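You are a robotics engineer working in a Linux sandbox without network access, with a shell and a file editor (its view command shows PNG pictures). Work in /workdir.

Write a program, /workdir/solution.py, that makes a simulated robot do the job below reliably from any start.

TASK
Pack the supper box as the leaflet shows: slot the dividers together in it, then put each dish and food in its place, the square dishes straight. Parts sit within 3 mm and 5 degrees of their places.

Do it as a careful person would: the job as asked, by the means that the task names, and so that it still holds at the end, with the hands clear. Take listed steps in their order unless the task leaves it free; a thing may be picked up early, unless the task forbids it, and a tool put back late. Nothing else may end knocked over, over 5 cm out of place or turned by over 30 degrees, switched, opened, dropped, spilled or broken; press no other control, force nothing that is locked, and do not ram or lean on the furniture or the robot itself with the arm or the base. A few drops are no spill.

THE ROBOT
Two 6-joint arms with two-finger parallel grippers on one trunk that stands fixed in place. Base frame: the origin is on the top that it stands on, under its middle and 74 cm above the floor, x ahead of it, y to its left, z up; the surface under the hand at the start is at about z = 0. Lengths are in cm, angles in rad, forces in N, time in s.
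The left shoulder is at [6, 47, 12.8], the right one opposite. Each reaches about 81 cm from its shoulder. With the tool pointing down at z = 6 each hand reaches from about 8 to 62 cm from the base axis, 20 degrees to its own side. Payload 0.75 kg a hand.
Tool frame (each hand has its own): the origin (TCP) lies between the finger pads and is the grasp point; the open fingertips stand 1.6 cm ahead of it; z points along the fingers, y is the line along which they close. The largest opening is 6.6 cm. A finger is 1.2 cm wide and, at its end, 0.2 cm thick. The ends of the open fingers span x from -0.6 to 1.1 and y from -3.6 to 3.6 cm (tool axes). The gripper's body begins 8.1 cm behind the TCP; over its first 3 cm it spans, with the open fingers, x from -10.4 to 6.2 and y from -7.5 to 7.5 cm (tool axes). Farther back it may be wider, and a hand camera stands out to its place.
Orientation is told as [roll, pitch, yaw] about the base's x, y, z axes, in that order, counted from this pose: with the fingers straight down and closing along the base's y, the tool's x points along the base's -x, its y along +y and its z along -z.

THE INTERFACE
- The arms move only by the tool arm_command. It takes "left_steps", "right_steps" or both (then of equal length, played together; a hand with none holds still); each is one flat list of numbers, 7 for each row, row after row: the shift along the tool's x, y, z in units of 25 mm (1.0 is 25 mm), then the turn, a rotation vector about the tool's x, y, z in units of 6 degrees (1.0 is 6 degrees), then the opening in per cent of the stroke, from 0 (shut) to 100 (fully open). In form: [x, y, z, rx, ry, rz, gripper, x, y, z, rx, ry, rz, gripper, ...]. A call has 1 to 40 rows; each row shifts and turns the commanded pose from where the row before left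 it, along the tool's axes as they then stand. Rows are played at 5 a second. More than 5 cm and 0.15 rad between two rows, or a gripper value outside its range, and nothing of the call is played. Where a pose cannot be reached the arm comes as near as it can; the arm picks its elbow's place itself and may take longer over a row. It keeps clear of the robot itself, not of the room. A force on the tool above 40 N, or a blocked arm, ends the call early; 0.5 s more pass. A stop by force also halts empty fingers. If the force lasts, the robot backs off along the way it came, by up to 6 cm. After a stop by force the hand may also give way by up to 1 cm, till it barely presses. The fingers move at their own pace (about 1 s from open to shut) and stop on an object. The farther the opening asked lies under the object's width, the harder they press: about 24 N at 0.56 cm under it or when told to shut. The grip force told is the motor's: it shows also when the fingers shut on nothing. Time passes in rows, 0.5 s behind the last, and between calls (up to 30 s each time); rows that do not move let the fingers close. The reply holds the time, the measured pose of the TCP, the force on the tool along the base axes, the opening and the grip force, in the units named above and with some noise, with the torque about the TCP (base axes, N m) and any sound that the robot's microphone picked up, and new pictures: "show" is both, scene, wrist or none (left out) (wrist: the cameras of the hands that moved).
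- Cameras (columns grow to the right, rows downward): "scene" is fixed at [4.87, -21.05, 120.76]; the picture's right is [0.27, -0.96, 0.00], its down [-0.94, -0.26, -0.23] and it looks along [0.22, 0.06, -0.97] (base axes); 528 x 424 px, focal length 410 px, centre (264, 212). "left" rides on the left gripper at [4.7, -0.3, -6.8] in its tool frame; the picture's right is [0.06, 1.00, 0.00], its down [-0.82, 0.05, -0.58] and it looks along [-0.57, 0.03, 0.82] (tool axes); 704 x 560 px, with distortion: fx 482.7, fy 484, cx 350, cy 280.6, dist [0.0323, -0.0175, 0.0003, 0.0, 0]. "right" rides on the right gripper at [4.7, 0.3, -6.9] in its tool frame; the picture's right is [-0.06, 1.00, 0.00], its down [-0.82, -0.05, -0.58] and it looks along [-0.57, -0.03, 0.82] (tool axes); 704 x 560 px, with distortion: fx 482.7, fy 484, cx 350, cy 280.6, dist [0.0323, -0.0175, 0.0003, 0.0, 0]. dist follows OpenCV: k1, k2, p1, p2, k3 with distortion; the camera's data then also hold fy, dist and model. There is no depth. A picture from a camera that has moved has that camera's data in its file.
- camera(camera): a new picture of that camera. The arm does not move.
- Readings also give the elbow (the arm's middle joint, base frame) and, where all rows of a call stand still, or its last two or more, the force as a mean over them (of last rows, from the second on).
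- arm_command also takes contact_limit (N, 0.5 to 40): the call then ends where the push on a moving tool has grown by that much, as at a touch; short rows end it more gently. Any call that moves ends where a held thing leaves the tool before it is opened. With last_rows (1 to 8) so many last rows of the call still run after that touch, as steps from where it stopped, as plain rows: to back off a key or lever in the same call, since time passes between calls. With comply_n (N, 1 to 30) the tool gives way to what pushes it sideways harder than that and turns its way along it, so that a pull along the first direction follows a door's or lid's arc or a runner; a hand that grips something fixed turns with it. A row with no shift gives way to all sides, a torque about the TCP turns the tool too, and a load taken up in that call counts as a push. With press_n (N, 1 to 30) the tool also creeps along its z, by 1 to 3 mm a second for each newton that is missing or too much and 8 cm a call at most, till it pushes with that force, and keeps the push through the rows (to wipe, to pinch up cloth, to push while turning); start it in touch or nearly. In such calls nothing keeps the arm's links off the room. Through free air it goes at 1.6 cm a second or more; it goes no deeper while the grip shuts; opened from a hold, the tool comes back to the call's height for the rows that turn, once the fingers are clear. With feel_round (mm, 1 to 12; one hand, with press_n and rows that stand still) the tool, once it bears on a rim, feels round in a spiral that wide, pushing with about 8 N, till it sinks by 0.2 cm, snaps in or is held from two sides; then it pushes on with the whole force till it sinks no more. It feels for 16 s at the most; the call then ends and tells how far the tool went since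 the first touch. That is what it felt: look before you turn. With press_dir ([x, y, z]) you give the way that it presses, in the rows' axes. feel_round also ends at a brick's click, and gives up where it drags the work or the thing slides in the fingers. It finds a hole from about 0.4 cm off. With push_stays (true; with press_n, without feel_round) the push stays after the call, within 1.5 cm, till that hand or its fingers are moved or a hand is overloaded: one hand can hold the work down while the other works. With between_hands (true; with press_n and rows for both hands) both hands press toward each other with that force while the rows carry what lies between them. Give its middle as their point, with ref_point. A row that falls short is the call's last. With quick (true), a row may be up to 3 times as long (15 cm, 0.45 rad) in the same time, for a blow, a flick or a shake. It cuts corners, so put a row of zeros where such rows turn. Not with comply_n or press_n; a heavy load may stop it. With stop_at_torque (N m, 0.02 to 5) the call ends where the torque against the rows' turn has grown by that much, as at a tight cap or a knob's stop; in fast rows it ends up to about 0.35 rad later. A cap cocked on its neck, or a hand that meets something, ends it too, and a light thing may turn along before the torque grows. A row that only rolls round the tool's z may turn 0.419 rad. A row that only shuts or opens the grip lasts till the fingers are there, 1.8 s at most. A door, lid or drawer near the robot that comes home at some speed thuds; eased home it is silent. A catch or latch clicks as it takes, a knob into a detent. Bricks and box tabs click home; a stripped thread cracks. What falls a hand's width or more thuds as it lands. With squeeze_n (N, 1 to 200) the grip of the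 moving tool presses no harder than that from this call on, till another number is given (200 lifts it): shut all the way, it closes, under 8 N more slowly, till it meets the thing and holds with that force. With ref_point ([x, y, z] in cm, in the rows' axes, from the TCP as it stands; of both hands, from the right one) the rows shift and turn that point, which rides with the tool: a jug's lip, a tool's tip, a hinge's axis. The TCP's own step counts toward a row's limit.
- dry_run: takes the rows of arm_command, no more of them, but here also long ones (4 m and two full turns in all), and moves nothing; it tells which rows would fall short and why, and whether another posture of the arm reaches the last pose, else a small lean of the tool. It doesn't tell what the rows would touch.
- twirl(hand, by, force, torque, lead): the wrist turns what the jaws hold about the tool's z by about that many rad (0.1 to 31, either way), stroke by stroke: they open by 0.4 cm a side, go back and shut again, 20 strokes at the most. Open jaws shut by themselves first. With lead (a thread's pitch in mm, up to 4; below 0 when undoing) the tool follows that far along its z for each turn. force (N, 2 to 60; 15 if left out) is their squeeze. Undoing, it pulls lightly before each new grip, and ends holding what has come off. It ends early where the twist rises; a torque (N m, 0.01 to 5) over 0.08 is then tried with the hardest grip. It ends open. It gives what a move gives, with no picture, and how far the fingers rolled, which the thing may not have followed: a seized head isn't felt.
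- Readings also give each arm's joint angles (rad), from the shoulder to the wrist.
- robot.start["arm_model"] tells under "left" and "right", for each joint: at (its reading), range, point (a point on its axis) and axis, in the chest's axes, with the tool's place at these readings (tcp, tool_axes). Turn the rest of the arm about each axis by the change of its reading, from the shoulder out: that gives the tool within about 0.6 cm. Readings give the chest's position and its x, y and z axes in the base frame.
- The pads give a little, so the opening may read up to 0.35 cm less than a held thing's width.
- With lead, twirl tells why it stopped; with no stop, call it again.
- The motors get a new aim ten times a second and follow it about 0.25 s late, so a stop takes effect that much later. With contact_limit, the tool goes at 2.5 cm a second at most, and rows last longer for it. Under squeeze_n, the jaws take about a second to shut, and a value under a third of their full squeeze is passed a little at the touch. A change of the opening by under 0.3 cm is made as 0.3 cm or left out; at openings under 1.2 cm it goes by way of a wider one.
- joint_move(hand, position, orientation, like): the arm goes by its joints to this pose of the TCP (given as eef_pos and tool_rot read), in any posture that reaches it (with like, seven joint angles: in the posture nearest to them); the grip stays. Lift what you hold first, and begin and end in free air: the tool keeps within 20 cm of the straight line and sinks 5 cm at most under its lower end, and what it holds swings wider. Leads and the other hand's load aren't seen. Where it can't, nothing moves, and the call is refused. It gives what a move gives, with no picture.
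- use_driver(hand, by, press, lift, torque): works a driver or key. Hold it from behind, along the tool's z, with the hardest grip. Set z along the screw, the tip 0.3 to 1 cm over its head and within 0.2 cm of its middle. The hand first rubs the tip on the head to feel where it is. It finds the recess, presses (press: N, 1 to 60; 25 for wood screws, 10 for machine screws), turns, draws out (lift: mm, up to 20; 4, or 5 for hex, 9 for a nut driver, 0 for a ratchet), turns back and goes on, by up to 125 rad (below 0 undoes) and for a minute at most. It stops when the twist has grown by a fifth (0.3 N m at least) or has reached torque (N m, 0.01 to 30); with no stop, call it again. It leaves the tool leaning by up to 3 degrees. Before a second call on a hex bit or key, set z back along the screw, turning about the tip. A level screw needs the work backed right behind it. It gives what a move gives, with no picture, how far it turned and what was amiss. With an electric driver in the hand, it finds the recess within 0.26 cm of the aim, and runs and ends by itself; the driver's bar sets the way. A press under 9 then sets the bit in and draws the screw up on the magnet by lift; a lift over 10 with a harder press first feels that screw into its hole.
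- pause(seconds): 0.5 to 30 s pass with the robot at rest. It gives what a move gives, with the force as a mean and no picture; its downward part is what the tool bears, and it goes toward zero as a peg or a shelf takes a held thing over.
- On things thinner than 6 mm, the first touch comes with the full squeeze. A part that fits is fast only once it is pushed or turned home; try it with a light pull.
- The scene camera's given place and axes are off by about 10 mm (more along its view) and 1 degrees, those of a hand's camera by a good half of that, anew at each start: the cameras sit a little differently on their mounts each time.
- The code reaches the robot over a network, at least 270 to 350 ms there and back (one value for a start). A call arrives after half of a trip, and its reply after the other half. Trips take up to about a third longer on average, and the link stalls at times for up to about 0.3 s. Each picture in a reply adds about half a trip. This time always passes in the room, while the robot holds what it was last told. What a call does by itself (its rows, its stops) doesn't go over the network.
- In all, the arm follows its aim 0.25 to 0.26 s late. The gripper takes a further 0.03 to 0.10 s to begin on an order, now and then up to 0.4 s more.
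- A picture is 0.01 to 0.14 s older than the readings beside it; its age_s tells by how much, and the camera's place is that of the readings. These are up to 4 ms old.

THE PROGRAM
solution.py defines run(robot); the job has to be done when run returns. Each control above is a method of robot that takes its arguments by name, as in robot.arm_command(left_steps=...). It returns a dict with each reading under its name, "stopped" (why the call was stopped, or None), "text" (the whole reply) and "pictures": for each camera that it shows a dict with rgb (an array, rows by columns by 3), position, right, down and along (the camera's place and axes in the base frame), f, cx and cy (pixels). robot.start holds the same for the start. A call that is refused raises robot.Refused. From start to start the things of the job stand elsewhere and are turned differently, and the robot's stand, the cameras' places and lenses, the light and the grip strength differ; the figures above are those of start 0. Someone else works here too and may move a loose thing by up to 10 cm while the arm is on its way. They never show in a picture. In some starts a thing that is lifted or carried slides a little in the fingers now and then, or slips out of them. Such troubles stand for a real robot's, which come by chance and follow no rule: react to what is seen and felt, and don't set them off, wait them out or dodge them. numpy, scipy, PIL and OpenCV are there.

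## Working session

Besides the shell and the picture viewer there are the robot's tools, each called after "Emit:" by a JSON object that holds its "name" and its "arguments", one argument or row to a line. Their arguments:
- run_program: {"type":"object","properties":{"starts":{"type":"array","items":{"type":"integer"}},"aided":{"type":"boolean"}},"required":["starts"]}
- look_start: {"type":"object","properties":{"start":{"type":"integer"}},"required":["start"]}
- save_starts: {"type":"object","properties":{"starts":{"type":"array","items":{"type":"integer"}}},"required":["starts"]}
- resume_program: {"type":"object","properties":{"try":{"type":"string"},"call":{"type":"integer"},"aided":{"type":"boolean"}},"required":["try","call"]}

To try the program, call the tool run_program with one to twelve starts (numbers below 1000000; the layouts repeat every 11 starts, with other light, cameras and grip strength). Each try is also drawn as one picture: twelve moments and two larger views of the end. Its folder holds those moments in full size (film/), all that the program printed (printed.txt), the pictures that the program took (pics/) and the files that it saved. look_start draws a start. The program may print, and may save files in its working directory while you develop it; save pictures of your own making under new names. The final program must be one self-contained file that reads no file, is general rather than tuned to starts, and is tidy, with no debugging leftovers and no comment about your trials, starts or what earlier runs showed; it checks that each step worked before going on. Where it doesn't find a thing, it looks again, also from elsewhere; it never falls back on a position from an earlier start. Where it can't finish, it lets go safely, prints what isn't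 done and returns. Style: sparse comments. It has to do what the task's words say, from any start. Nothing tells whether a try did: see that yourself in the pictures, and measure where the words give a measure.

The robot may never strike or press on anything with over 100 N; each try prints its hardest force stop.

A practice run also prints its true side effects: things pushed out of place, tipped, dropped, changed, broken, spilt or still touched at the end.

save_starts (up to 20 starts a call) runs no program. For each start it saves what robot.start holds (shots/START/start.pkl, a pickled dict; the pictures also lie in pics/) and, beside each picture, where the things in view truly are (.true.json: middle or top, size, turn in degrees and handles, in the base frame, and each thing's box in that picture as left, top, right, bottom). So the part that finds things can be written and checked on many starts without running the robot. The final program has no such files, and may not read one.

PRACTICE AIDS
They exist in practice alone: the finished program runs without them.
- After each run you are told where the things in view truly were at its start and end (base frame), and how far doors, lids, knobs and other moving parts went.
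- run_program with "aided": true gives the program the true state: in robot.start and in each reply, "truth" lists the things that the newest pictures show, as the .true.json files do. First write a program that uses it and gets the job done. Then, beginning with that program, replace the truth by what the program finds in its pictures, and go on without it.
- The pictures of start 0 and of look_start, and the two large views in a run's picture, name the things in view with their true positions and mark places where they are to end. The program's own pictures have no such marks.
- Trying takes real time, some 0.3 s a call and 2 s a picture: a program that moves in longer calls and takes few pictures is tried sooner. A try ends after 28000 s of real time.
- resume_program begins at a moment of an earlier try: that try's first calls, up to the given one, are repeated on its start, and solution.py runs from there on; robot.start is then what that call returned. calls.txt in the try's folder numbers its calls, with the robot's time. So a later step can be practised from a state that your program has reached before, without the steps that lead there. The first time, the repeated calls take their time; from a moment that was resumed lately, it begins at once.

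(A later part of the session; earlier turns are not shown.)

```bash
cd /workdir; ls; wc -l src/*.py; cat src/10_geometry.py src/20_arm.py
```

```text
dev
pics
runs
shots
solution.py
src
start0
w
  139 src/10_geometry.py
  242 src/20_arm.py
  207 src/30_view.py
   98 src/40_box.py
  247 src/50_things.py
  184 src/60_motion.py
  254 src/70_job.py
  344 src/80_packer.py
   38 src/90_run.py
 1753 total
"""Packs the supper box: dividers, then dishes, then foods, as the leaflet shows.

Each arm first calibrates its joints and its camera on the rim of the box. Things are then
found by colour, located by fitting their outlines, and checked after they are put down.
Lengths are in cm, angles in rad, poses are 4 x 4 matrices; the table top is z = 0.
"""
import functools
import itertools
from dataclasses import dataclass, field

import cv2
import numpy as np
from scipy.spatial.transform import Rotation

DEG = np.pi / 180
X, Y, Z = range(3)


class Trouble(Exception):
    """A step did not work out."""


# ---------------------------------------------------------------- geometry

def first(pair):
    return pair[0]


def shift(x=0.0, y=0.0, z=0.0):
    pose = np.eye(4)
    pose[:3, 3] = x, y, z
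    return pose


def turn(axis, angle):
    """Rotation about a coordinate axis, for one angle or an array of them."""
    i, j = (axis + 1) % 3, (axis + 2) % 3
    pose = np.zeros(np.shape(angle) + (4, 4))
    pose[..., axis, axis] = pose[..., 3, 3] = 1
    pose[..., i, i] = pose[..., j, j] = np.cos(angle)
    pose[..., j, i] = np.sin(angle)
    pose[..., i, j] = -pose[..., j, i]
    return pose


def motion(step):
    """The pose of a shift and a rotation vector."""
    pose = shift(*step[:3])
    pose[:3, :3] = cv2.Rodrigues(np.array(step[3:], float))[0]
    return pose


def inverse(pose):
    return np.linalg.inv(pose)


def offset(start, end):
    """The shift and rotation vector that lead from start to end, in the axes of start."""
    step = inverse(start) @ end
    return np.r_[step[:3, 3], Rotation.from_matrix(step[:3, :3]).as_rotvec()]


def moved(pose, points):
    return points @ np.swapaxes(pose[..., :3, :3], -1, -2) + pose[..., None, :3, 3]


def flat(x, y, yaw, z=0.0):
    return shift(x, y, z) @ turn(Z, yaw)


def heading(pose):
    return np.arctan2(pose[1, 0], pose[0, 0])


def level(pose):
    return flat(*pose[:2, 3], heading(pose))


def lean(pose):
    return np.arccos(np.clip(pose[2, 2], -1, 1))


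def length(vectors):
    return np.linalg.norm(vectors, axis=-1)


def unit(vectors):
    return vectors / np.maximum(length(vectors), 1e-9)[..., None]


def grid(*axes):
    return np.array(list(itertools.product(*axes)), float)


def corners(size):
    return grid(*[(-s / 2, s / 2) for s in size])


def carried(pose, blocks):
    return [(pose @ at, half) for at, half in blocks]


def block(x, y, z, *half):
    """A box from its middle and three half sizes, or an upright cylinder from a radius and a half height."""
    return shift(x, y, z), np.array(half, float)


def distance_to(blocks, centres, radii=0.0):
    """The least distance of each set of balls from the blocks."""
    least = np.full(centres.shape[:-2], np.inf)
    for pose, half in blocks:
        local = np.abs(moved(inverse(pose), centres))
        beyond = (local if len(half) == 3 else np.stack([length(local[..., :2]), local[..., 2]], -1)) - half
        least = np.minimum(least, (length(np.maximum(beyond, 0)) + np.minimum(beyond.max(-1), 0) - radii).min(-1))
    return least


def blocked(blocks, eyes, points):
    """For each eye and point, whether a block lies between them."""
    hit = np.zeros(np.broadcast_shapes(eyes.shape, points.shape)[:-1], bool)
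    for pose, half in blocks:
        half = half if len(half) == 3 else half[[0, 0, 1]] * [0.9, 0.9, 1]
        start, end = moved(inverse(pose), eyes), moved(inverse(pose), points)
        times = (np.array([-half, half]).reshape(2, *[1] * hit.ndim, 3) - start) / (end - start + 1e-9)
        hit |= np.maximum(times.min(0).max(-1), 0) < np.minimum(times.max(0).min(-1), 0.99)
    return hit


def robust_fit(misses, start, spread, tolerance, rounds=5):
    """Gauss-Newton with Cauchy weights and a prior of the given widths about zero."""
    values = np.array(start, float)
    for _ in range(rounds):
        errors = misses(values)
        slopes = np.array([misses(values + step) - errors for step in np.diag(spread) * 1e-4]) * 1e4
        weighted = slopes / (tolerance ** 2 + errors ** 2)
        values -= spread * np.linalg.solve(weighted @ slopes.T + np.eye(len(values)),
                                           weighted @ errors + values / spread)
    return values


# ---------------------------------------------------------------- arm

# The tool frame used here has its origin between the fingertips.
TIP = shift(0.36, 0, 1.55)
UPPER_ARM, FOREARM, WRIST = (5.96, 0, 30.0), 30.0, 19.97
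JOINT_LOW = np.array([-2.9, -1.3, 0.6, -1.6, 0.25, -2.95])
JOINT_HIGH = np.array([2.9, 1.16, 2.75, 1.6, 2.1, 2.95])
SWING = np.array([0.5, 1.8, -2.0, 0.9, 0.9, 0.7]) * DEG
STIFFNESS = np.array([200, 230, 230, 90, 115, 40]) * 100  # N cm per rad
ROW_UNITS = np.array([2.5] * 3 + [6 * DEG] * 3)
FULL_OPENING = 6.6
PARKED = np.array([0.0, -0.55, 2.0, 0.0, 1.45, 0.0])

# One finger as cross-sections: z, least and most x, inner and outer y from the pad.
FINGER = np.array([[0.0, -0.51, 0.5, 0.0, 0.17], [-5.2, -2.37, 1.52, 0.51, 2.47],
                   [-6.0, -2.7, 2.2, 0.58, 2.6], [-7.2, -3.15, 2.55, 0.65, 2.7]])
# Rail, camera, motor and bracket of the gripper as balls: x, y, z, radius.
GRIPPER = np.array([(-0.4, y, -11.8, 2.6) for y in np.linspace(-5.8, 5.8, 5)]
                   + [(-0.4, y, -8.8, 2.2) for y in (-4.4, -2, 2, 4.4)]
                   + [(4.8, 0, -9.4, 1.4), (2.6, 0, -10.2, 1.2), (-8.2, 0, -14.6, 3.2), (-4.5, 0, -15.5, 2.2),
                      (-0.4, 0, -15.5, 3.4), (-0.4, 0, -19, 3.6), (-0.4, 0, -22, 4.2)])


def links(joints):
    """Upper arm, forearm and TCP as seen from the shoulder."""
    q = np.moveaxis(joints, -1, 0)
    upper = turn(Z, q[0]) @ turn(Y, q[1])
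    fore = upper @ shift(*UPPER_ARM) @ turn(Y, q[2])
    tcp = fore @ shift(z=FOREARM) @ turn(Z, q[3]) @ turn(Y, q[4]) @ turn(Z, q[5]) @ shift(z=WRIST)
    return upper, fore, tcp


def joints_for(tcp):
    wrist = tcp[..., :3, 3] - WRIST * tcp[..., :3, 2]
    upper, crook = np.hypot(UPPER_ARM[0], UPPER_ARM[2]), np.arctan2(UPPER_ARM[0], UPPER_ARM[2])
    bend = np.arccos(np.clip((length(wrist) ** 2 - upper ** 2 - FOREARM ** 2) / (2 * upper * FOREARM), -1, 1))
    waist = np.arctan2(wrist[..., 1], wrist[..., 0])
    shoulder = (np.arctan2(length(wrist[..., :2]), wrist[..., 2]) - crook
                - np.arctan2(FOREARM * np.sin(bend), upper + FOREARM * np.cos(bend)))
    rest = turn(Y, -shoulder - bend - crook) @ turn(Z, -waist) @ tcp
    return np.stack([waist, shoulder, bend + crook, np.arctan2(rest[..., 1, 2], rest[..., 0, 2]),
                     np.arccos(np.clip(rest[..., 2, 2], -1, 1)), np.arctan2(rest[..., 2, 1], -rest[..., 2, 0])], -1)


def outreach(joints):
    """How far the wrist is from the waist's axis."""
    shoulder, elbow = joints[..., 1], joints[..., 2]
    return UPPER_ARM[0] * np.cos(shoulder) + UPPER_ARM[2] * np.sin(shoulder) + FOREARM * np.sin(shoulder + elbow)


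def within_limits(joints):
    return ((joints > JOINT_LOW) & (joints < JOINT_HIGH)).all(-1) & (outreach(joints) > 8)


def bearing(joints):
    """How far the aim must lead the joints for each newton with which the hand is to push down."""
    return (links(joints)[2] - links(joints + 1e-5 * np.eye(6))[2])[:, 2, 3] / 1e-5 / STIFFNESS


def pointing(yaw, tilt=0.0):
    """Fingers down, then tipped about their closing axis toward the heading yaw."""
    return turn(Z, yaw) @ turn(Y, np.pi - tilt)


def finger_points(opening, sides, depths, across=2):
    x0, x1, y0, y1 = (np.interp(depths, -FINGER[:, 0], column) for column in FINGER.T[1:])
    return np.vstack([np.c_[x, side * (opening / 2 + y), -np.asarray(depths)]
                      for side in sides for x in np.linspace(x0, x1, across) for y in (y0, y1)])


def hand_balls(opening, fine=False):
    depths = np.r_[np.linspace(0, 4, 11), 5.2, 7.2] if fine else np.linspace(0, 7.2, 7)
    points = finger_points(opening, (1, -1), depths, 2 + fine)
    return np.vstack([points, GRIPPER[:, :3]]), np.r_[np.zeros(len(points)), GRIPPER[:, 3]]


class Arm:
    """One arm with its camera. Its joints have friction, so each is led beyond its goal."""

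    def __init__(self, robot, name):
        self.robot, self.name = robot, name
        self.shoulder = shift(6, 47 if name == 'left' else -47, 12.8)
        self.read(robot.start)
        picture = robot.start['pictures'][name]
        camera = shift(*picture['position'])
        camera[:3, :3] = Rotation.from_matrix(np.c_[picture['right'], picture['down'], picture['along']]).as_matrix()
        self.given_mount = inverse(self.tcp @ TIP) @ camera
        self.lens = np.array([[picture['f'], 0, picture['cx']], [0, picture['fy'], picture['cy']], [0, 0, 1]])
        self.size = picture['rgb'].shape[1::-1]
        self.undistortion = cv2.initUndistortRectifyMap(self.lens, np.array(picture['dist'], float), None,
                                                        self.lens, self.size, cv2.CV_32FC1)
        self.set_errors(np.zeros(18))
        self.aim, self.sag, self.band, self.way = self.tcp, np.zeros(6), np.zeros(6), np.zeros(6)
        self.jaws = self.opening
        self.held, self.hold, self.width = None, None, None
        self.gain = np.full(3, 1 / 150)

    def set_errors(self, errors):
        """Joint zeros, the stand and the camera mount, six numbers each."""
        self.errors = errors
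        self.base = self.shoulder @ motion(errors[6:12])
        self.mount = motion(errors[12:]) @ self.given_mount

    def read(self, reply):
        self.reply = reply
        self.tcp = shift(*reply[self.name + '_eef_pos']) @ np.diag([-1.0, 1, -1, 1])
        self.tcp[:3, :3] = Rotation.from_euler('xyz', reply[self.name + '_tool_rot']).as_matrix() @ self.tcp[:3, :3]
        self.joints = joints_for(inverse(self.shoulder) @ self.tcp)
        self.opening = reply[self.name + '_opening']

    def tool(self, joints=None):
        """Where the fingertips truly are at these readings."""
        return self.base @ links((self.joints if joints is None else joints) + self.errors[:6])[2] @ TIP

    def load(self):
        return self.tool() @ self.hold

    def solve(self, tool):
        return joints_for(inverse(self.base) @ tool @ inverse(TIP)) - self.errors[:6]

    def balls(self, joints=None):
        """Centres and radii of balls that cover the load, the hand, the forearm and the upper arm."""
        upper, fore, tcp = (self.base @ link
                            for link in links((self.joints if joints is None else joints) + self.errors[:6]))
        along, (hand, radii) = np.linspace(0.15, 1, 6)[:, None], hand_balls(self.opening)
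        load = moved(self.hold, self.held.kind.hull) if self.held else np.zeros((0, 3))
        centres = np.concatenate([moved(tcp @ TIP, np.vstack([load, hand])),
                                  moved(fore, along * [0, 0, FOREARM]), moved(upper, along * UPPER_ARM)], -2)
        return centres, np.r_[np.zeros(len(load)), radii, np.full(12, 4.5)]

    def play(self, aims, **options):
        """Sends joint aims as rows."""
        for k in range(0, len(aims), 40):
            aim, steps = self.aim, []
            for joints in aims[k:k + 40]:
                row = np.round(offset(aim, self.shoulder @ links(joints)[2]) / ROW_UNITS, 4)
                aim = aim @ motion(row * ROW_UNITS)
                steps += [*row.tolist(), round(float(np.clip(self.jaws / FULL_OPENING, 0, 1)) * 100, 1)]
            try:
                self.read(self.robot.arm_command(**{self.name + '_steps': steps}, **options))
            except self.robot.Refused as refusal:
                raise Trouble(f'a move of the {self.name} arm was refused ({refusal})') from refusal
            self.aim = aim
            if self.reply['stopped'] or 'out of reach' in self.reply['text']:
                self.aim, self.way = self.tcp, np.zeros(6)
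                raise Trouble(f'the {self.name} arm was stopped ({self.reply["stopped"] or "out of reach"})')

    def aimed(self):
        return joints_for(inverse(self.shoulder) @ self.aim)

    def follow(self, path, pace=3.5, learn=0.0, force=0.0):
        """Goes through the joint positions of path at pace cm a row, pushing down with force."""
        aims, here, last = [], self.joints, self.aimed()
        for goal in path:
            way = np.where(np.abs(goal - here) > 0.03 * DEG, np.sign(goal - here), self.way)
            lead = self.sag + way * self.band + force * bearing(goal)
            if (way != self.way).any():
                aims.append(last := here + lead)
            here, aim, self.way = goal, goal + lead, way
            steps = np.diff(links(np.linspace(last, aim, 21))[2], axis=0) * 20
            rows = max(length(steps[:, :3, 3]).max() / pace, length(steps[:, :3, :3].reshape(20, 9)).max() / 0.195)
            aims += list(np.linspace(last, aim, int(rows) + 2)[1:])
            last = aim
        self.play(aims)
        self.sag = np.clip(self.sag + learn * (here - self.joints), -3 * DEG, 3 * DEG)

    def swing(self):
        """Moves the joints slowly to and fro, which shows the middle and the width of their dead bands here."""
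        middle, leads = self.joints + self.sag, []
        for way in (1, -1):
            self.play(np.linspace(self.aimed(), middle + way * SWING, 8)[1:])
            leads.append(self.aimed() - self.joints)
        self.sag, self.band, self.way = np.mean(leads, 0), np.abs(leads[0] - leads[1]) / 2, -np.sign(SWING)
        note('swing', self.name, self.sag / DEG, self.band / DEG)

    def line(self, start, end):
        step = offset(start, end)
        parts = int(max(length(step[:3]) / 1.5, length(step[3:]) / 0.1)) + 1
        return self.solve(np.array([start @ motion(step * k / parts) for k in range(1, parts + 1)]))

    def slide(self, *tools, pace=1.2, learn=0.7, force=0.0):
        """Goes through the tool poses on straight lines."""
        path = np.vstack([self.line(*pair) for pair in zip((self.tool(),) + tools, tools)])
        if np.abs(np.diff(np.vstack([self.joints, path]), axis=0)).max() > 0.6:
            raise Trouble(f'the {self.name} arm has no straight way')
        self.follow(path, pace, learn, force)

    def nudge(self, tool, tries=1):
        """Shifts the aim by what the hand lacks to tool, which leaves the friction in the joints as it is."""
        for _ in range(tries):
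            step = (self.shoulder @ links(self.solve(tool))[2] - self.tcp)[:3, 3]
            if length(step) < 0.15:
                break
            rows = int(length(step) / 0.5) + 1
            aims = np.array([shift(*step * k / rows) @ self.aim for k in range(1, rows + 1)])
            self.play(joints_for(inverse(self.shoulder) @ aims))

    def settle(self, pose, hold, points, slack, tries=6):
        """Comes down until the points of a thing at hold in the hand are within slack of their places at pose."""
        tool = pose @ inverse(hold)
        for k in range(tries):
            self.slide(shift(z=0.4) @ tool, tool, learn=0.5 if k else 0.7)
            miss = moved(inverse(pose) @ self.tool() @ hold, points) - points
            note('settle', self.name, k, np.abs(miss).max(0))
            if (np.abs(miss) < np.multiply(slack, 1 + k / 6)).all():
                break

    def press(self, lowest, most):
        """Pushes straight down, with up to most newtons, till the fingertips are at lowest or sink no more."""
        start, force = self.tool(), 6
        while force <= most and self.tool()[2, 3] > lowest and self.reply[self.name + '_ft_force'][2] < 29:
            height = self.tool()[2, 3]
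            joints = self.solve(shift(z=height - 0.25 - start[2, 3]) @ start)
            self.play(np.linspace(self.aimed(), joints + self.sag + force * bearing(joints), 4)[1:])
            force += 4 * (height - self.tool()[2, 3] < 0.15)
            note('press', force, (self.tool() - start)[:3, 3], self.reply[self.name + '_ft_force'])
        self.relax()

    def rub(self, steps, force):
        """Goes through level shifts while pushing down, till the fingertips sink or meet too much force."""
        start = self.tool()
        for step in steps:
            self.slide(shift(*step) @ start, pace=0.3, learn=0, force=force)
            note('rub', (self.tool() - start)[:3, 3], self.reply[self.name + '_ft_force'])
            if self.tool()[2, 3] < start[2, 3] - 0.6 or length(self.reply[self.name + '_ft_force']) > 30:
                break
        self.relax()

    def relax(self):
        """Aims at the middle of the dead bands, where the joints neither push nor creep."""
        self.play(np.linspace(self.aimed(), self.joints + self.sag, 4)[1:])
        self.way = np.zeros(6)

    def set_jaws(self, opening, squeeze=200):
        self.jaws = opening
        self.play([self.aimed()] * 2, squeeze_n=squeeze)

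    def picture(self):
        self.play([self.aimed()], show='wrist')
        return View(self, self.reply['pictures'][self.name]['rgb'])
```

```bash
cd /workdir; cat src/80_packer.py
```

```text
# A divider's way into its slots, as along, across, height over the ribs and dip of the leading end:
# that end finds the wall, then the other comes down, and both are rubbed across till they drop between the ribs.
ENTRY = [(-0.3, 0, 0.9, 0.35), (-0.3, 0, 0.2, 0.35), (0.15, 0, 0.05, 0.3), (0.25, 0, -0.3, 0), (0.25, 0.35, -0.35, 0),
         (0.25, -0.35, -0.4, 0), (0.25, 0.35, -0.45, 0), (0.25, -0.35, -0.5, 0), (0.25, 0, -0.5, 0)]


class Packer(Finder):
    """Moves the things to their places."""

    def effort(self, arm, tools, widths, thing):
        """The cost of each tool pose (inf where it is barred) and the gap around the hand there."""
        costs, blocks = strain(arm, tools), self.obstacles(thing)
        gaps = np.full(costs.shape, -1.0)
        for width in np.unique(widths):
            chosen = np.isfinite(costs) & (widths == width)
            if chosen.any():
                points, radii = hand_balls(width + 0.4, fine=True)
                points = moved(tools[chosen], points)
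                near = [part for part in blocks if distance_to([part], points[:, 0]) < 20]
                leeway = self.leeway(*arm.balls(arm.solve(tools[chosen])))
                free = ((points[..., 2] - radii).min(-1) > 0.05) & (leeway > 0.1)
                gaps[chosen] = np.where(free, distance_to(near, points, radii), -1)
                costs[chosen] += np.maximum(2 - leeway, 0) ** 2
        costs += 4 * np.maximum(0.8 - gaps, 0) ** 2 + 15 * np.maximum(0.1 - gaps, 0)
        return np.where(gaps > -0.18, costs, np.inf), gaps

    def onward(self, thing):
        """The cost of getting a thing to its place for each arm and way to grip it, and that of a detour."""
        tools = self.box @ thing.drop @ thing.place @ thing.grips
        costs = np.array([self.effort(arm, tools, thing.widths[:, None], thing)[0].min(1) for arm in self.arms])
        aside = np.abs(thing.grips[:, 0, 0, 3]) > 3
        costs[:, aside] = np.inf
        best = (costs + thing.fees).min(1, keepdims=True)
        if np.isinf(best).all():
            raise Trouble(f'the place of the {thing.kind.name} is out of reach')
        # A divider passes from hand to hand only if one of them holds it off its middle.
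        passed = np.minimum(best[::-1] + 5, best + 10)
        detours = np.where(aside, passed, passed[::-1] + 5) if thing.divider else best.min() + 2.5
        return dict(zip(self.arms, thing.fees + np.minimum(costs, detours))), np.max(detours)

    def above(self, arm, tool):
        centres, radii = arm.balls(arm.solve(tool))
        return shift(z=max(TRAVEL_HEIGHT + 0.6 - (centres[:, 2] - radii).min(), 0)) @ tool

    def rise(self, arm):
        """Lifts a hand. A divider that is in a slot is left there, since it would lift the box."""
        if arm.held and self.slotted(arm.held, arm.load()).any():
            self.release(arm, 1)
        tool = self.above(arm, arm.tool())
        if tool[2, 3] > arm.tool()[2, 3] + 0.5:
            arm.slide(tool, learn=0)

    def choose(self, thing):
        """The arm, grip, width and opening that promise most."""
        options = []
        for arm, onward in self.onward(thing)[0].items():
            costs, gaps = self.effort(arm, thing.pose @ thing.grips, thing.widths[:, None], thing)
            costs += onward[:, None] + self.random.uniform(0, 0.3, costs.shape)
            way, spin = cheapest(costs)
            opening = min(thing.widths[way] + 0.4 + np.clip(gaps[way, spin], 0, 1.6), FULL_OPENING)
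            options.append((costs[way, spin], arm, thing.grips[way, spin], thing.widths[way], opening))
        cost, *choice = min(options, key=first)
        note('choose', thing.kind.name, [option[0] for option in options], choice[0].name, lean(choice[1] @ UPSIDE_DOWN) / DEG, choice[1][:3, 3], choice[2:])
        if np.isinf(cost):
            raise Trouble(f'the {thing.kind.name} is out of reach')
        return choice

    def take(self, arm, thing, pose, grip, width, standoff, doubt=0.4):
        """From the standoff, looks at a thing once more, goes in and grips it."""
        kind, view = thing.kind, self.snap(arm)
        spread = [0.1 if thing.divider else doubt, doubt, 0.05, 0.01, 0.01, doubt / kind.radius]
        fits = [kind.fit([view], pose @ shift(y=across), spread, (30, 14, 6, 3, 3), self.obstacles(thing), 0, level(pose))
                for across in ((0, 0.4, -0.4) if thing.divider else (0,))]
        seen, share = max(fits, key=lambda fit: fit[1] * kind.colouring([view], fit[0]))
        note('take', kind, view, share, kind.colouring([view], seen), seen, offset(pose, seen))
        if share < 0.4 or kind.colouring([view], seen) < 0.3:
            raise Trouble(f'the {kind.name} was not where it had been')
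        if doubt < 0.1 or not kind.period:
            seen = shift(*(seen - pose)[:3, 3] * (doubt > 0.1)) @ pose
        arm.settle(standoff @ seen @ grip, np.eye(4), corners((1, width, 0)), 0.15)
        arm.nudge(seen @ grip, 3)
        arm.set_jaws(0, thing.squeeze)
        note('gripped', arm.opening, width, offset(seen @ grip, arm.tool()))
        if not 0.75 * width - 0.25 < arm.opening < width + 0.5:
            arm.set_jaws(min(width + 1.5, FULL_OPENING))
            raise Trouble(f'the {kind.name} was not gripped well')
        # The pads centre the thing along their closing line only.
        arm.hold = shift(*offset(arm.tool(), seen @ grip)[:3] * [1, 0, 1]) @ inverse(grip)
        arm.held, arm.width, thing.pose = thing, width, None

    def pick(self, thing):
        thing.sure, boxed = False, self.in_box(thing.pose)
        arm, grip, width, opening = self.choose(thing)
        self.park(self.other(arm))
        arm.jaws = opening
        self.travel(arm, arm.solve(self.above(arm, thing.pose @ grip)))
        pose = self.as_read(self.snap(arm), thing.pose) if boxed else thing.pose
        standoff = shift(z=moved(pose, thing.kind.points)[:, 2].max() + 1 - (pose @ grip)[2, 3])
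        arm.slide(standoff @ pose @ grip)
        self.take(arm, thing, pose, grip, width, standoff, 0.08 if boxed else 0.4)
        self.rise(arm)

    def release(self, arm, gap):
        thing = arm.held
        arm.held, thing.pose = None, arm.load()
        thing.tries += self.in_box(thing.pose) and not thing.divider
        arm.set_jaws(min(arm.width + 0.4 + np.clip(gap, 0, 1), FULL_OPENING))

    def gauge(self, arm):
        """Measures with an arm's own camera how a thing sits in its hand; returns the picture."""
        kind, view, tool = arm.held.kind, self.snap(arm), arm.tool()
        squashed = tool @ np.diag([1, min((arm.opening + 0.2) / arm.width, 1), 1, 1]) @ arm.hold
        seen, share = kind.fit([view], squashed, [0.3, 0.1, 0.2, 0.02, 0.1, 0.03], (40, 20, 10, 5, 3, 3), play=0, frame=tool)
        seen = seen @ inverse(squashed) @ arm.load()
        note('gauge', kind, view, share, seen, (inverse(arm.tool()) @ seen - arm.hold)[:3, 3], offset(arm.load(), seen)[3:] / DEG)
        if share > 0.4:
            arm.hold = inverse(tool) @ seen
        return view

    def watch(self, arm):
        """Measures with the other arm's camera how a thing sits in the hand."""
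        kind, pose = arm.held.kind, arm.load()
        views = self.inspect(moved(pose, kind.hull), 20 + 0.3 * kind.size[0], [self.other(arm)], [])
        if not views:
            return
        seen, share = kind.fit(views, pose, [0.5, 0.5, 0.4, 0.05, 0.05, 0.03], (30, 14, 6, 3, 3), play=0.1)
        note('watch', kind, views, share, seen, offset(pose, seen)[:3], offset(pose, seen)[3:] / DEG)
        if share > 0.4:
            arm.hold = inverse(arm.tool()) @ seen

    def spot_check(self, arm):
        """Measures with the other arm's camera where a held divider is over the box; tells whether it was as expected."""
        thing, kind, pose = arm.held, arm.held.kind, arm.load()
        points = np.vstack([moved(pose, kind.hull), moved(self.box, BOX_RIM)])
        views = self.inspect(points, 20 + 0.3 * kind.size[0], [self.other(arm)], [], pose[:3, 0])
        for view in views:
            self.anchor(view)
        seen, share, clear = self.fit_divider(thing, views, pose, 0.5) if views else (pose, 0, False)
        note('watch', kind, views, share, clear, seen, offset(pose, seen)[:3], offset(pose, seen)[3:] / DEG)
        if share < 0.4:
            raise Trouble(f'the {kind.name} cannot be seen in the hand')
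        arm.hold = inverse(arm.tool()) @ seen
        return clear and (np.abs(moved(inverse(pose) @ seen, thing.ends) - thing.ends) < [0.15, 0.15, 0.4]).all()

    def vantage(self, arm, tool):
        """A pose at or beside a tool pose from which the hand's camera sees the box, past the load, in both directions."""
        steps = grid(*[np.arange(-9, 10, 3)] * 2)
        tools, eye = np.array([shift(*step) @ tool for step in steps]), arm.mount[None, :3, 3]
        fingers, worth, joints = finger_mask(arm, arm.opening, 10), 16, arm.solve(tools)
        for line in BOX_LINES:
            points = moved(inverse(tools) @ self.box, line)
            hidden = (marked(fingers, project(arm.lens, moved(inverse(arm.mount), points))) | (length(points - eye) > 26)
                      | blocked([(arm.hold, arm.held.kind.size / 2 + 0.2)], eye, points))
            worth = np.minimum(worth, (~hidden).sum(1))
        good = within_limits(joints) & (self.room(arm, joints) > 0) & (np.abs(joints - arm.solve(tool)).max(1) < 0.5)
        best = np.argmax(worth * good - 0.5 * length(steps))
        note('vantage', steps[best], worth[best], worth[24])
        return tools[best]

    def put(self, arm, place, gap):
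        thing, kind = arm.held, arm.held.kind
        self.park(self.other(arm))
        over = self.above(arm, place @ inverse(arm.hold))
        self.travel(arm, arm.solve(self.vantage(arm, over) if self.in_box(place) else over))
        aim = self.as_read(self.gauge(arm), place)
        arm.slide(over, shift(z=BOX_HEIGHT + 0.7 - kind.foot(aim)) @ aim @ inverse(arm.hold))
        arm.settle(shift(z=0.4) @ aim, arm.hold, corners(kind.size * [0.7, 0.7, 0]), [0.07, 0.07, 0.2])
        arm.nudge(aim @ inverse(arm.hold), 2)
        note('put', offset(aim, arm.load()))
        self.release(arm, gap)
        thing.pose = place
        self.rise(arm)

    def insert(self, arm, place):
        """Starts a divider in its slots, once the other arm has seen it right above them."""
        thing, outward = arm.held, np.sign((place - arm.shoulder)[:2, 3] @ place[:2, 0])
        hover, *entry = [place @ shift(outward * along, across, SLOT_DEPTH + height) @ turn(Y, outward * dip / thing.ends[1, 0])
                         for along, across, height, dip in ENTRY]
        self.travel(arm, arm.solve(self.above(arm, hover @ inverse(arm.hold))))
        arm.slide(shift(z=1.2) @ hover @ inverse(arm.hold))
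        for k in range(6):
            agreed = self.spot_check(arm)
            arm.settle(hover, arm.hold, thing.ends, [0.07, 0.06, 0.1])
            note('hover', moved(inverse(hover) @ arm.load(), thing.ends) - thing.ends, agreed)
            if k and agreed:
                break
        arm.slide(*entry @ inverse(arm.hold), learn=0, pace=0.25)
        note('shaken', outward, offset(entry[-1], arm.load())[:3], arm.reply[arm.name + '_ft_force'])
        arm.press((entry[-1] @ inverse(arm.hold))[2, 3] - 0.4, 14)
        self.spot_check(arm)
        note('ends', moved(inverse(place) @ arm.load(), thing.ends) - thing.ends)
        if not self.slotted(thing, arm.load()).any():
            raise Trouble(f'the {thing.kind.name} did not enter its slots')
        self.rise(arm)

    def come_over(self, thing, spot, yaws, depth, opening):
        """Brings open fingers over a spot on a divider; returns the arm and the tool pose at depth beyond it."""
        tools = spot @ np.array([pointing(yaw * DEG, tilt * DEG) @ shift(z=depth) for yaw in yaws for tilt in range(-45, 46, 5)])
        costs = np.array([self.effort(arm, shift(z=0.5) @ tools, opening, thing)[0] + 10 * (1 + tools[:, 2, 2])
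                          for arm in self.arms])
        which, best = cheapest(costs)
        arm, thing.sure = self.arms[which], False
        note('over', costs.min(), arm.name, lean(tools[best] @ UPSIDE_DOWN) / DEG)
        if np.isinf(costs.min()):
            raise Trouble(f'the edge of the {thing.kind.name} is out of reach')
        thing.tries += 1
        self.park(self.other(arm))
        arm.jaws = opening
        self.travel(arm, arm.solve(shift(z=2.5) @ self.above(arm, tools[best])))
        return arm, self.as_read(self.snap(arm), tools[best])

    def coax(self, thing):
        """Grips the end of a divider that has missed its slot and drags it in; the push on it holds the box."""
        end = thing.ends[self.slotted(thing, thing.pose).argmin()]
        axes = level(thing.pose)[:3, :3] * np.sign(end[0])
        note('coax', moved(inverse(self.box @ thing.place) @ thing.pose, end[None])[0])
        arm, tool = self.come_over(thing, thing.pose @ shift(end[0] - 2.5 * np.sign(end[0]), 0, 0.8), (0, 180), 0.5, 2.5)
        arm.settle(shift(z=2.2) @ tool, np.eye(4), np.zeros((1, 3)), 0.15)
        arm.slide(tool, learn=0)
        try:
            arm.set_jaws(0)
            arm.rub([axes @ (-0.3 * k, 0.12 * k * (-1) ** k, 0) for k in range(1, 9)], 12)
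        finally:
            arm.set_jaws(2.5)
        self.rise(arm)

    def seat(self, thing):
        """Pushes a divider home with both fingertips on its edge, where it stands highest."""
        place = self.box @ thing.place
        slope = thing.pose[2, 0] * np.sign(thing.pose[:3, 0] @ place[:3, 0])
        along = np.clip(slope * thing.ends[1, 0] ** 2, -3.2, 3.2)
        proud = thing.pose[2, 3] - place[2, 3] + slope * along + abs(slope) * FULL_OPENING / 2
        note('seat', along, proud)
        arm, tool = self.come_over(thing, place @ shift(along, 0, SLOT_DEPTH / 2), (90, -90), 0, FULL_OPENING)
        arm.settle(shift(z=proud + 0.7) @ tool, np.eye(4), corners((0, FULL_OPENING, 0)), 0.15)
        arm.slide(shift(z=proud - 0.2) @ tool, learn=0)
        arm.press(tool[2, 3] - 0.8, min(18 + 4 * thing.tries, 30))
        thing.pose = shift(z=np.clip(arm.tool()[2, 3] - tool[2, 3], 0, SLOT_DEPTH - 0.5)) @ self.box @ thing.place
        self.rise(arm)

    def relay(self, arm):
        """A free place on the table from which a thing gets on best, and the gap there; None if there is none."""
        thing = arm.held
        spots = self.random.uniform([8, -45, -np.pi], [58, 45, np.pi], (1500, 3))
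        poses = np.array([flat(*spot, thing.kind.size[2] / 2) for spot in spots])
        blocks = self.obstacles(thing) + self.furniture + POLE + STANDS
        poses = poses[distance_to(blocks, poses[:, None, :3, 3]) > thing.kind.radius + 2.5]
        poses = poses[np.isfinite(strain(arm, poses @ inverse(arm.hold)))][:150]
        costs, gaps = self.effort(arm, poses @ inverse(arm.hold), arm.width, thing)
        costs += np.min([(strain(other, poses[:, None, None] @ thing.grips).min(2) + onward).min(1)
                         for other, onward in self.onward(thing)[0].items()], 0)
        note('relay', len(poses), costs.min(initial=np.inf))
        return (poses[costs.argmin()], gaps[costs.argmin()]) if np.isfinite(costs).any() else None

    def meeting(self, giver):
        """The giver's joints, and a grip and width for the other hand, for a handover in the air."""
        thing, taker = giver.held, self.other(giver)
        mine, radii = hand_balls(giver.opening + 1)
        theirs = moved(giver.hold @ thing.grips, np.array([hand_balls(width + 2)[0] for width in thing.widths])[:, None])
        apart = np.min([(length(theirs - centre) - radii - radius).min(-1) for centre, radius in zip(mine, radii)], 0)
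        fees = self.onward(thing)[0][taker][:, None] + np.maximum(3 - apart, 0) + np.where(apart > 1, 0, np.inf)
        ways, spins = np.unravel_index(np.argsort(fees, None)[:40], fees.shape)
        poses = np.array([shift(*self.random.uniform([18, -20, 14], [45, 20, 32])) @ turn(Z, self.random.uniform(0, 2 * np.pi))
                          @ motion(np.r_[0, 0, 0, self.random.normal(0, self.random.choice([0.1, 1]), 3)]) for _ in range(3000)])
        joints = giver.solve(poses @ inverse(giver.hold))
        poses, joints = poses[within_limits(joints)], joints[within_limits(joints)]
        tools = poses[:, None] @ thing.grips[ways, spins]
        reaches = taker.solve(np.array([tools, tools @ shift(z=-8)]))
        costs = np.where(within_limits(reaches).all(0), stiffness(reaches).sum(0), np.inf)
        costs += fees[ways, spins] + (2 * stiffness(joints) + 1 - poses[:, 2, 2])[:, None]
        for k, j in zip(*np.unravel_index(np.argsort(costs, None)[:300], costs.shape)):
            if (np.isfinite(costs[k, j]) and self.room(taker, reaches[1, k, j], mate=joints[k]) > 1
                    and self.room(giver, joints[k], mate=reaches[1, k, j]) > 1):
                note('meeting', costs[k, j], apart[ways[j], spins[j]], poses[k][:3, 3], lean(poses[k]) / DEG)
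                return joints[k], thing.grips[ways[j], spins[j]], thing.widths[ways[j]]
        raise Trouble(f'the {thing.kind.name} cannot be handed over')

    def hand_over(self, giver):
        thing, taker = giver.held, self.other(giver)
        joints, grip, width = self.meeting(giver)
        self.park(taker)
        self.travel(giver, joints)
        self.watch(giver)
        pose, taker.jaws = giver.load(), min(width + 2.2, FULL_OPENING)
        tool = pose @ grip
        self.travel(taker, taker.solve(tool @ shift(z=-8)))
        standoff = shift(*-(1 - moved(inverse(grip), thing.kind.points)[:, 2].min().clip(-3, 0)) * tool[:3, 2])
        taker.slide(standoff @ tool)
        self.take(taker, thing, pose, grip, width, standoff)
        self.release(giver, 1)
        thing.pose = None
        giver.slide(giver.tool() @ shift(z=-7), learn=0)

    def deliver(self, arm):
        """Takes what an arm holds to its place, or passes it on."""
        thing = arm.held
        places = self.box @ thing.place @ thing.spins
        costs, gaps = self.effort(arm, thing.drop @ places @ inverse(arm.hold), arm.width, thing)
        best = costs.argmin()
        note('deliver', thing.kind.name, arm.name, costs[best], gaps[best])
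        if costs[best] < self.onward(thing)[1] + 1 and not (thing.divider and abs(inverse(arm.hold)[0, 3]) > 3):
            return self.insert(arm, places[best]) if thing.divider else self.put(arm, places[best], gaps[best])
        spot = None if thing.divider else self.relay(arm)
        return self.put(arm, *spot) if spot else self.hand_over(arm)

    def recover(self):
        """Notes a lost load and lifts the hands."""
        for arm in self.arms:
            if arm.held:
                arm.play([arm.aimed()] * 4)
                if arm.opening < 0.3 * arm.width:
                    thing, pose = arm.held, level(arm.load())
                    arm.held, thing.pose = None, thing.kind.resting(pose, 0)
            try:
                self.rise(arm)
            except Trouble as trouble:
                print(f'Lifting the hand: {trouble}.')

    def pack(self, thing):
        """Works on a thing until it is seen in its place; tells whether it needed a touch."""
        tries, thing.sure, thing.done = thing.tries, thing.sure and not thing.done, False
        for _ in range(30):
            note('step', self, thing)
            try:
                holders = [arm for arm in self.arms if arm.held]
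                if holders:
                    self.deliver(holders[0])
                elif not thing.sure:
                    self.locate(thing)
                elif self.in_place(thing):
                    thing.done = True
                    return thing.tries > tries
                elif self.slotted(thing, thing.pose).all():
                    self.seat(thing)
                elif self.slotted(thing, thing.pose).any():
                    self.coax(thing)
                else:
                    self.pick(thing)
            except Trouble as trouble:
                print(f'Packing the {thing.kind.name}: {trouble}.')
                self.recover()
        raise Trouble(f'the {thing.kind.name} is not in its place')
```

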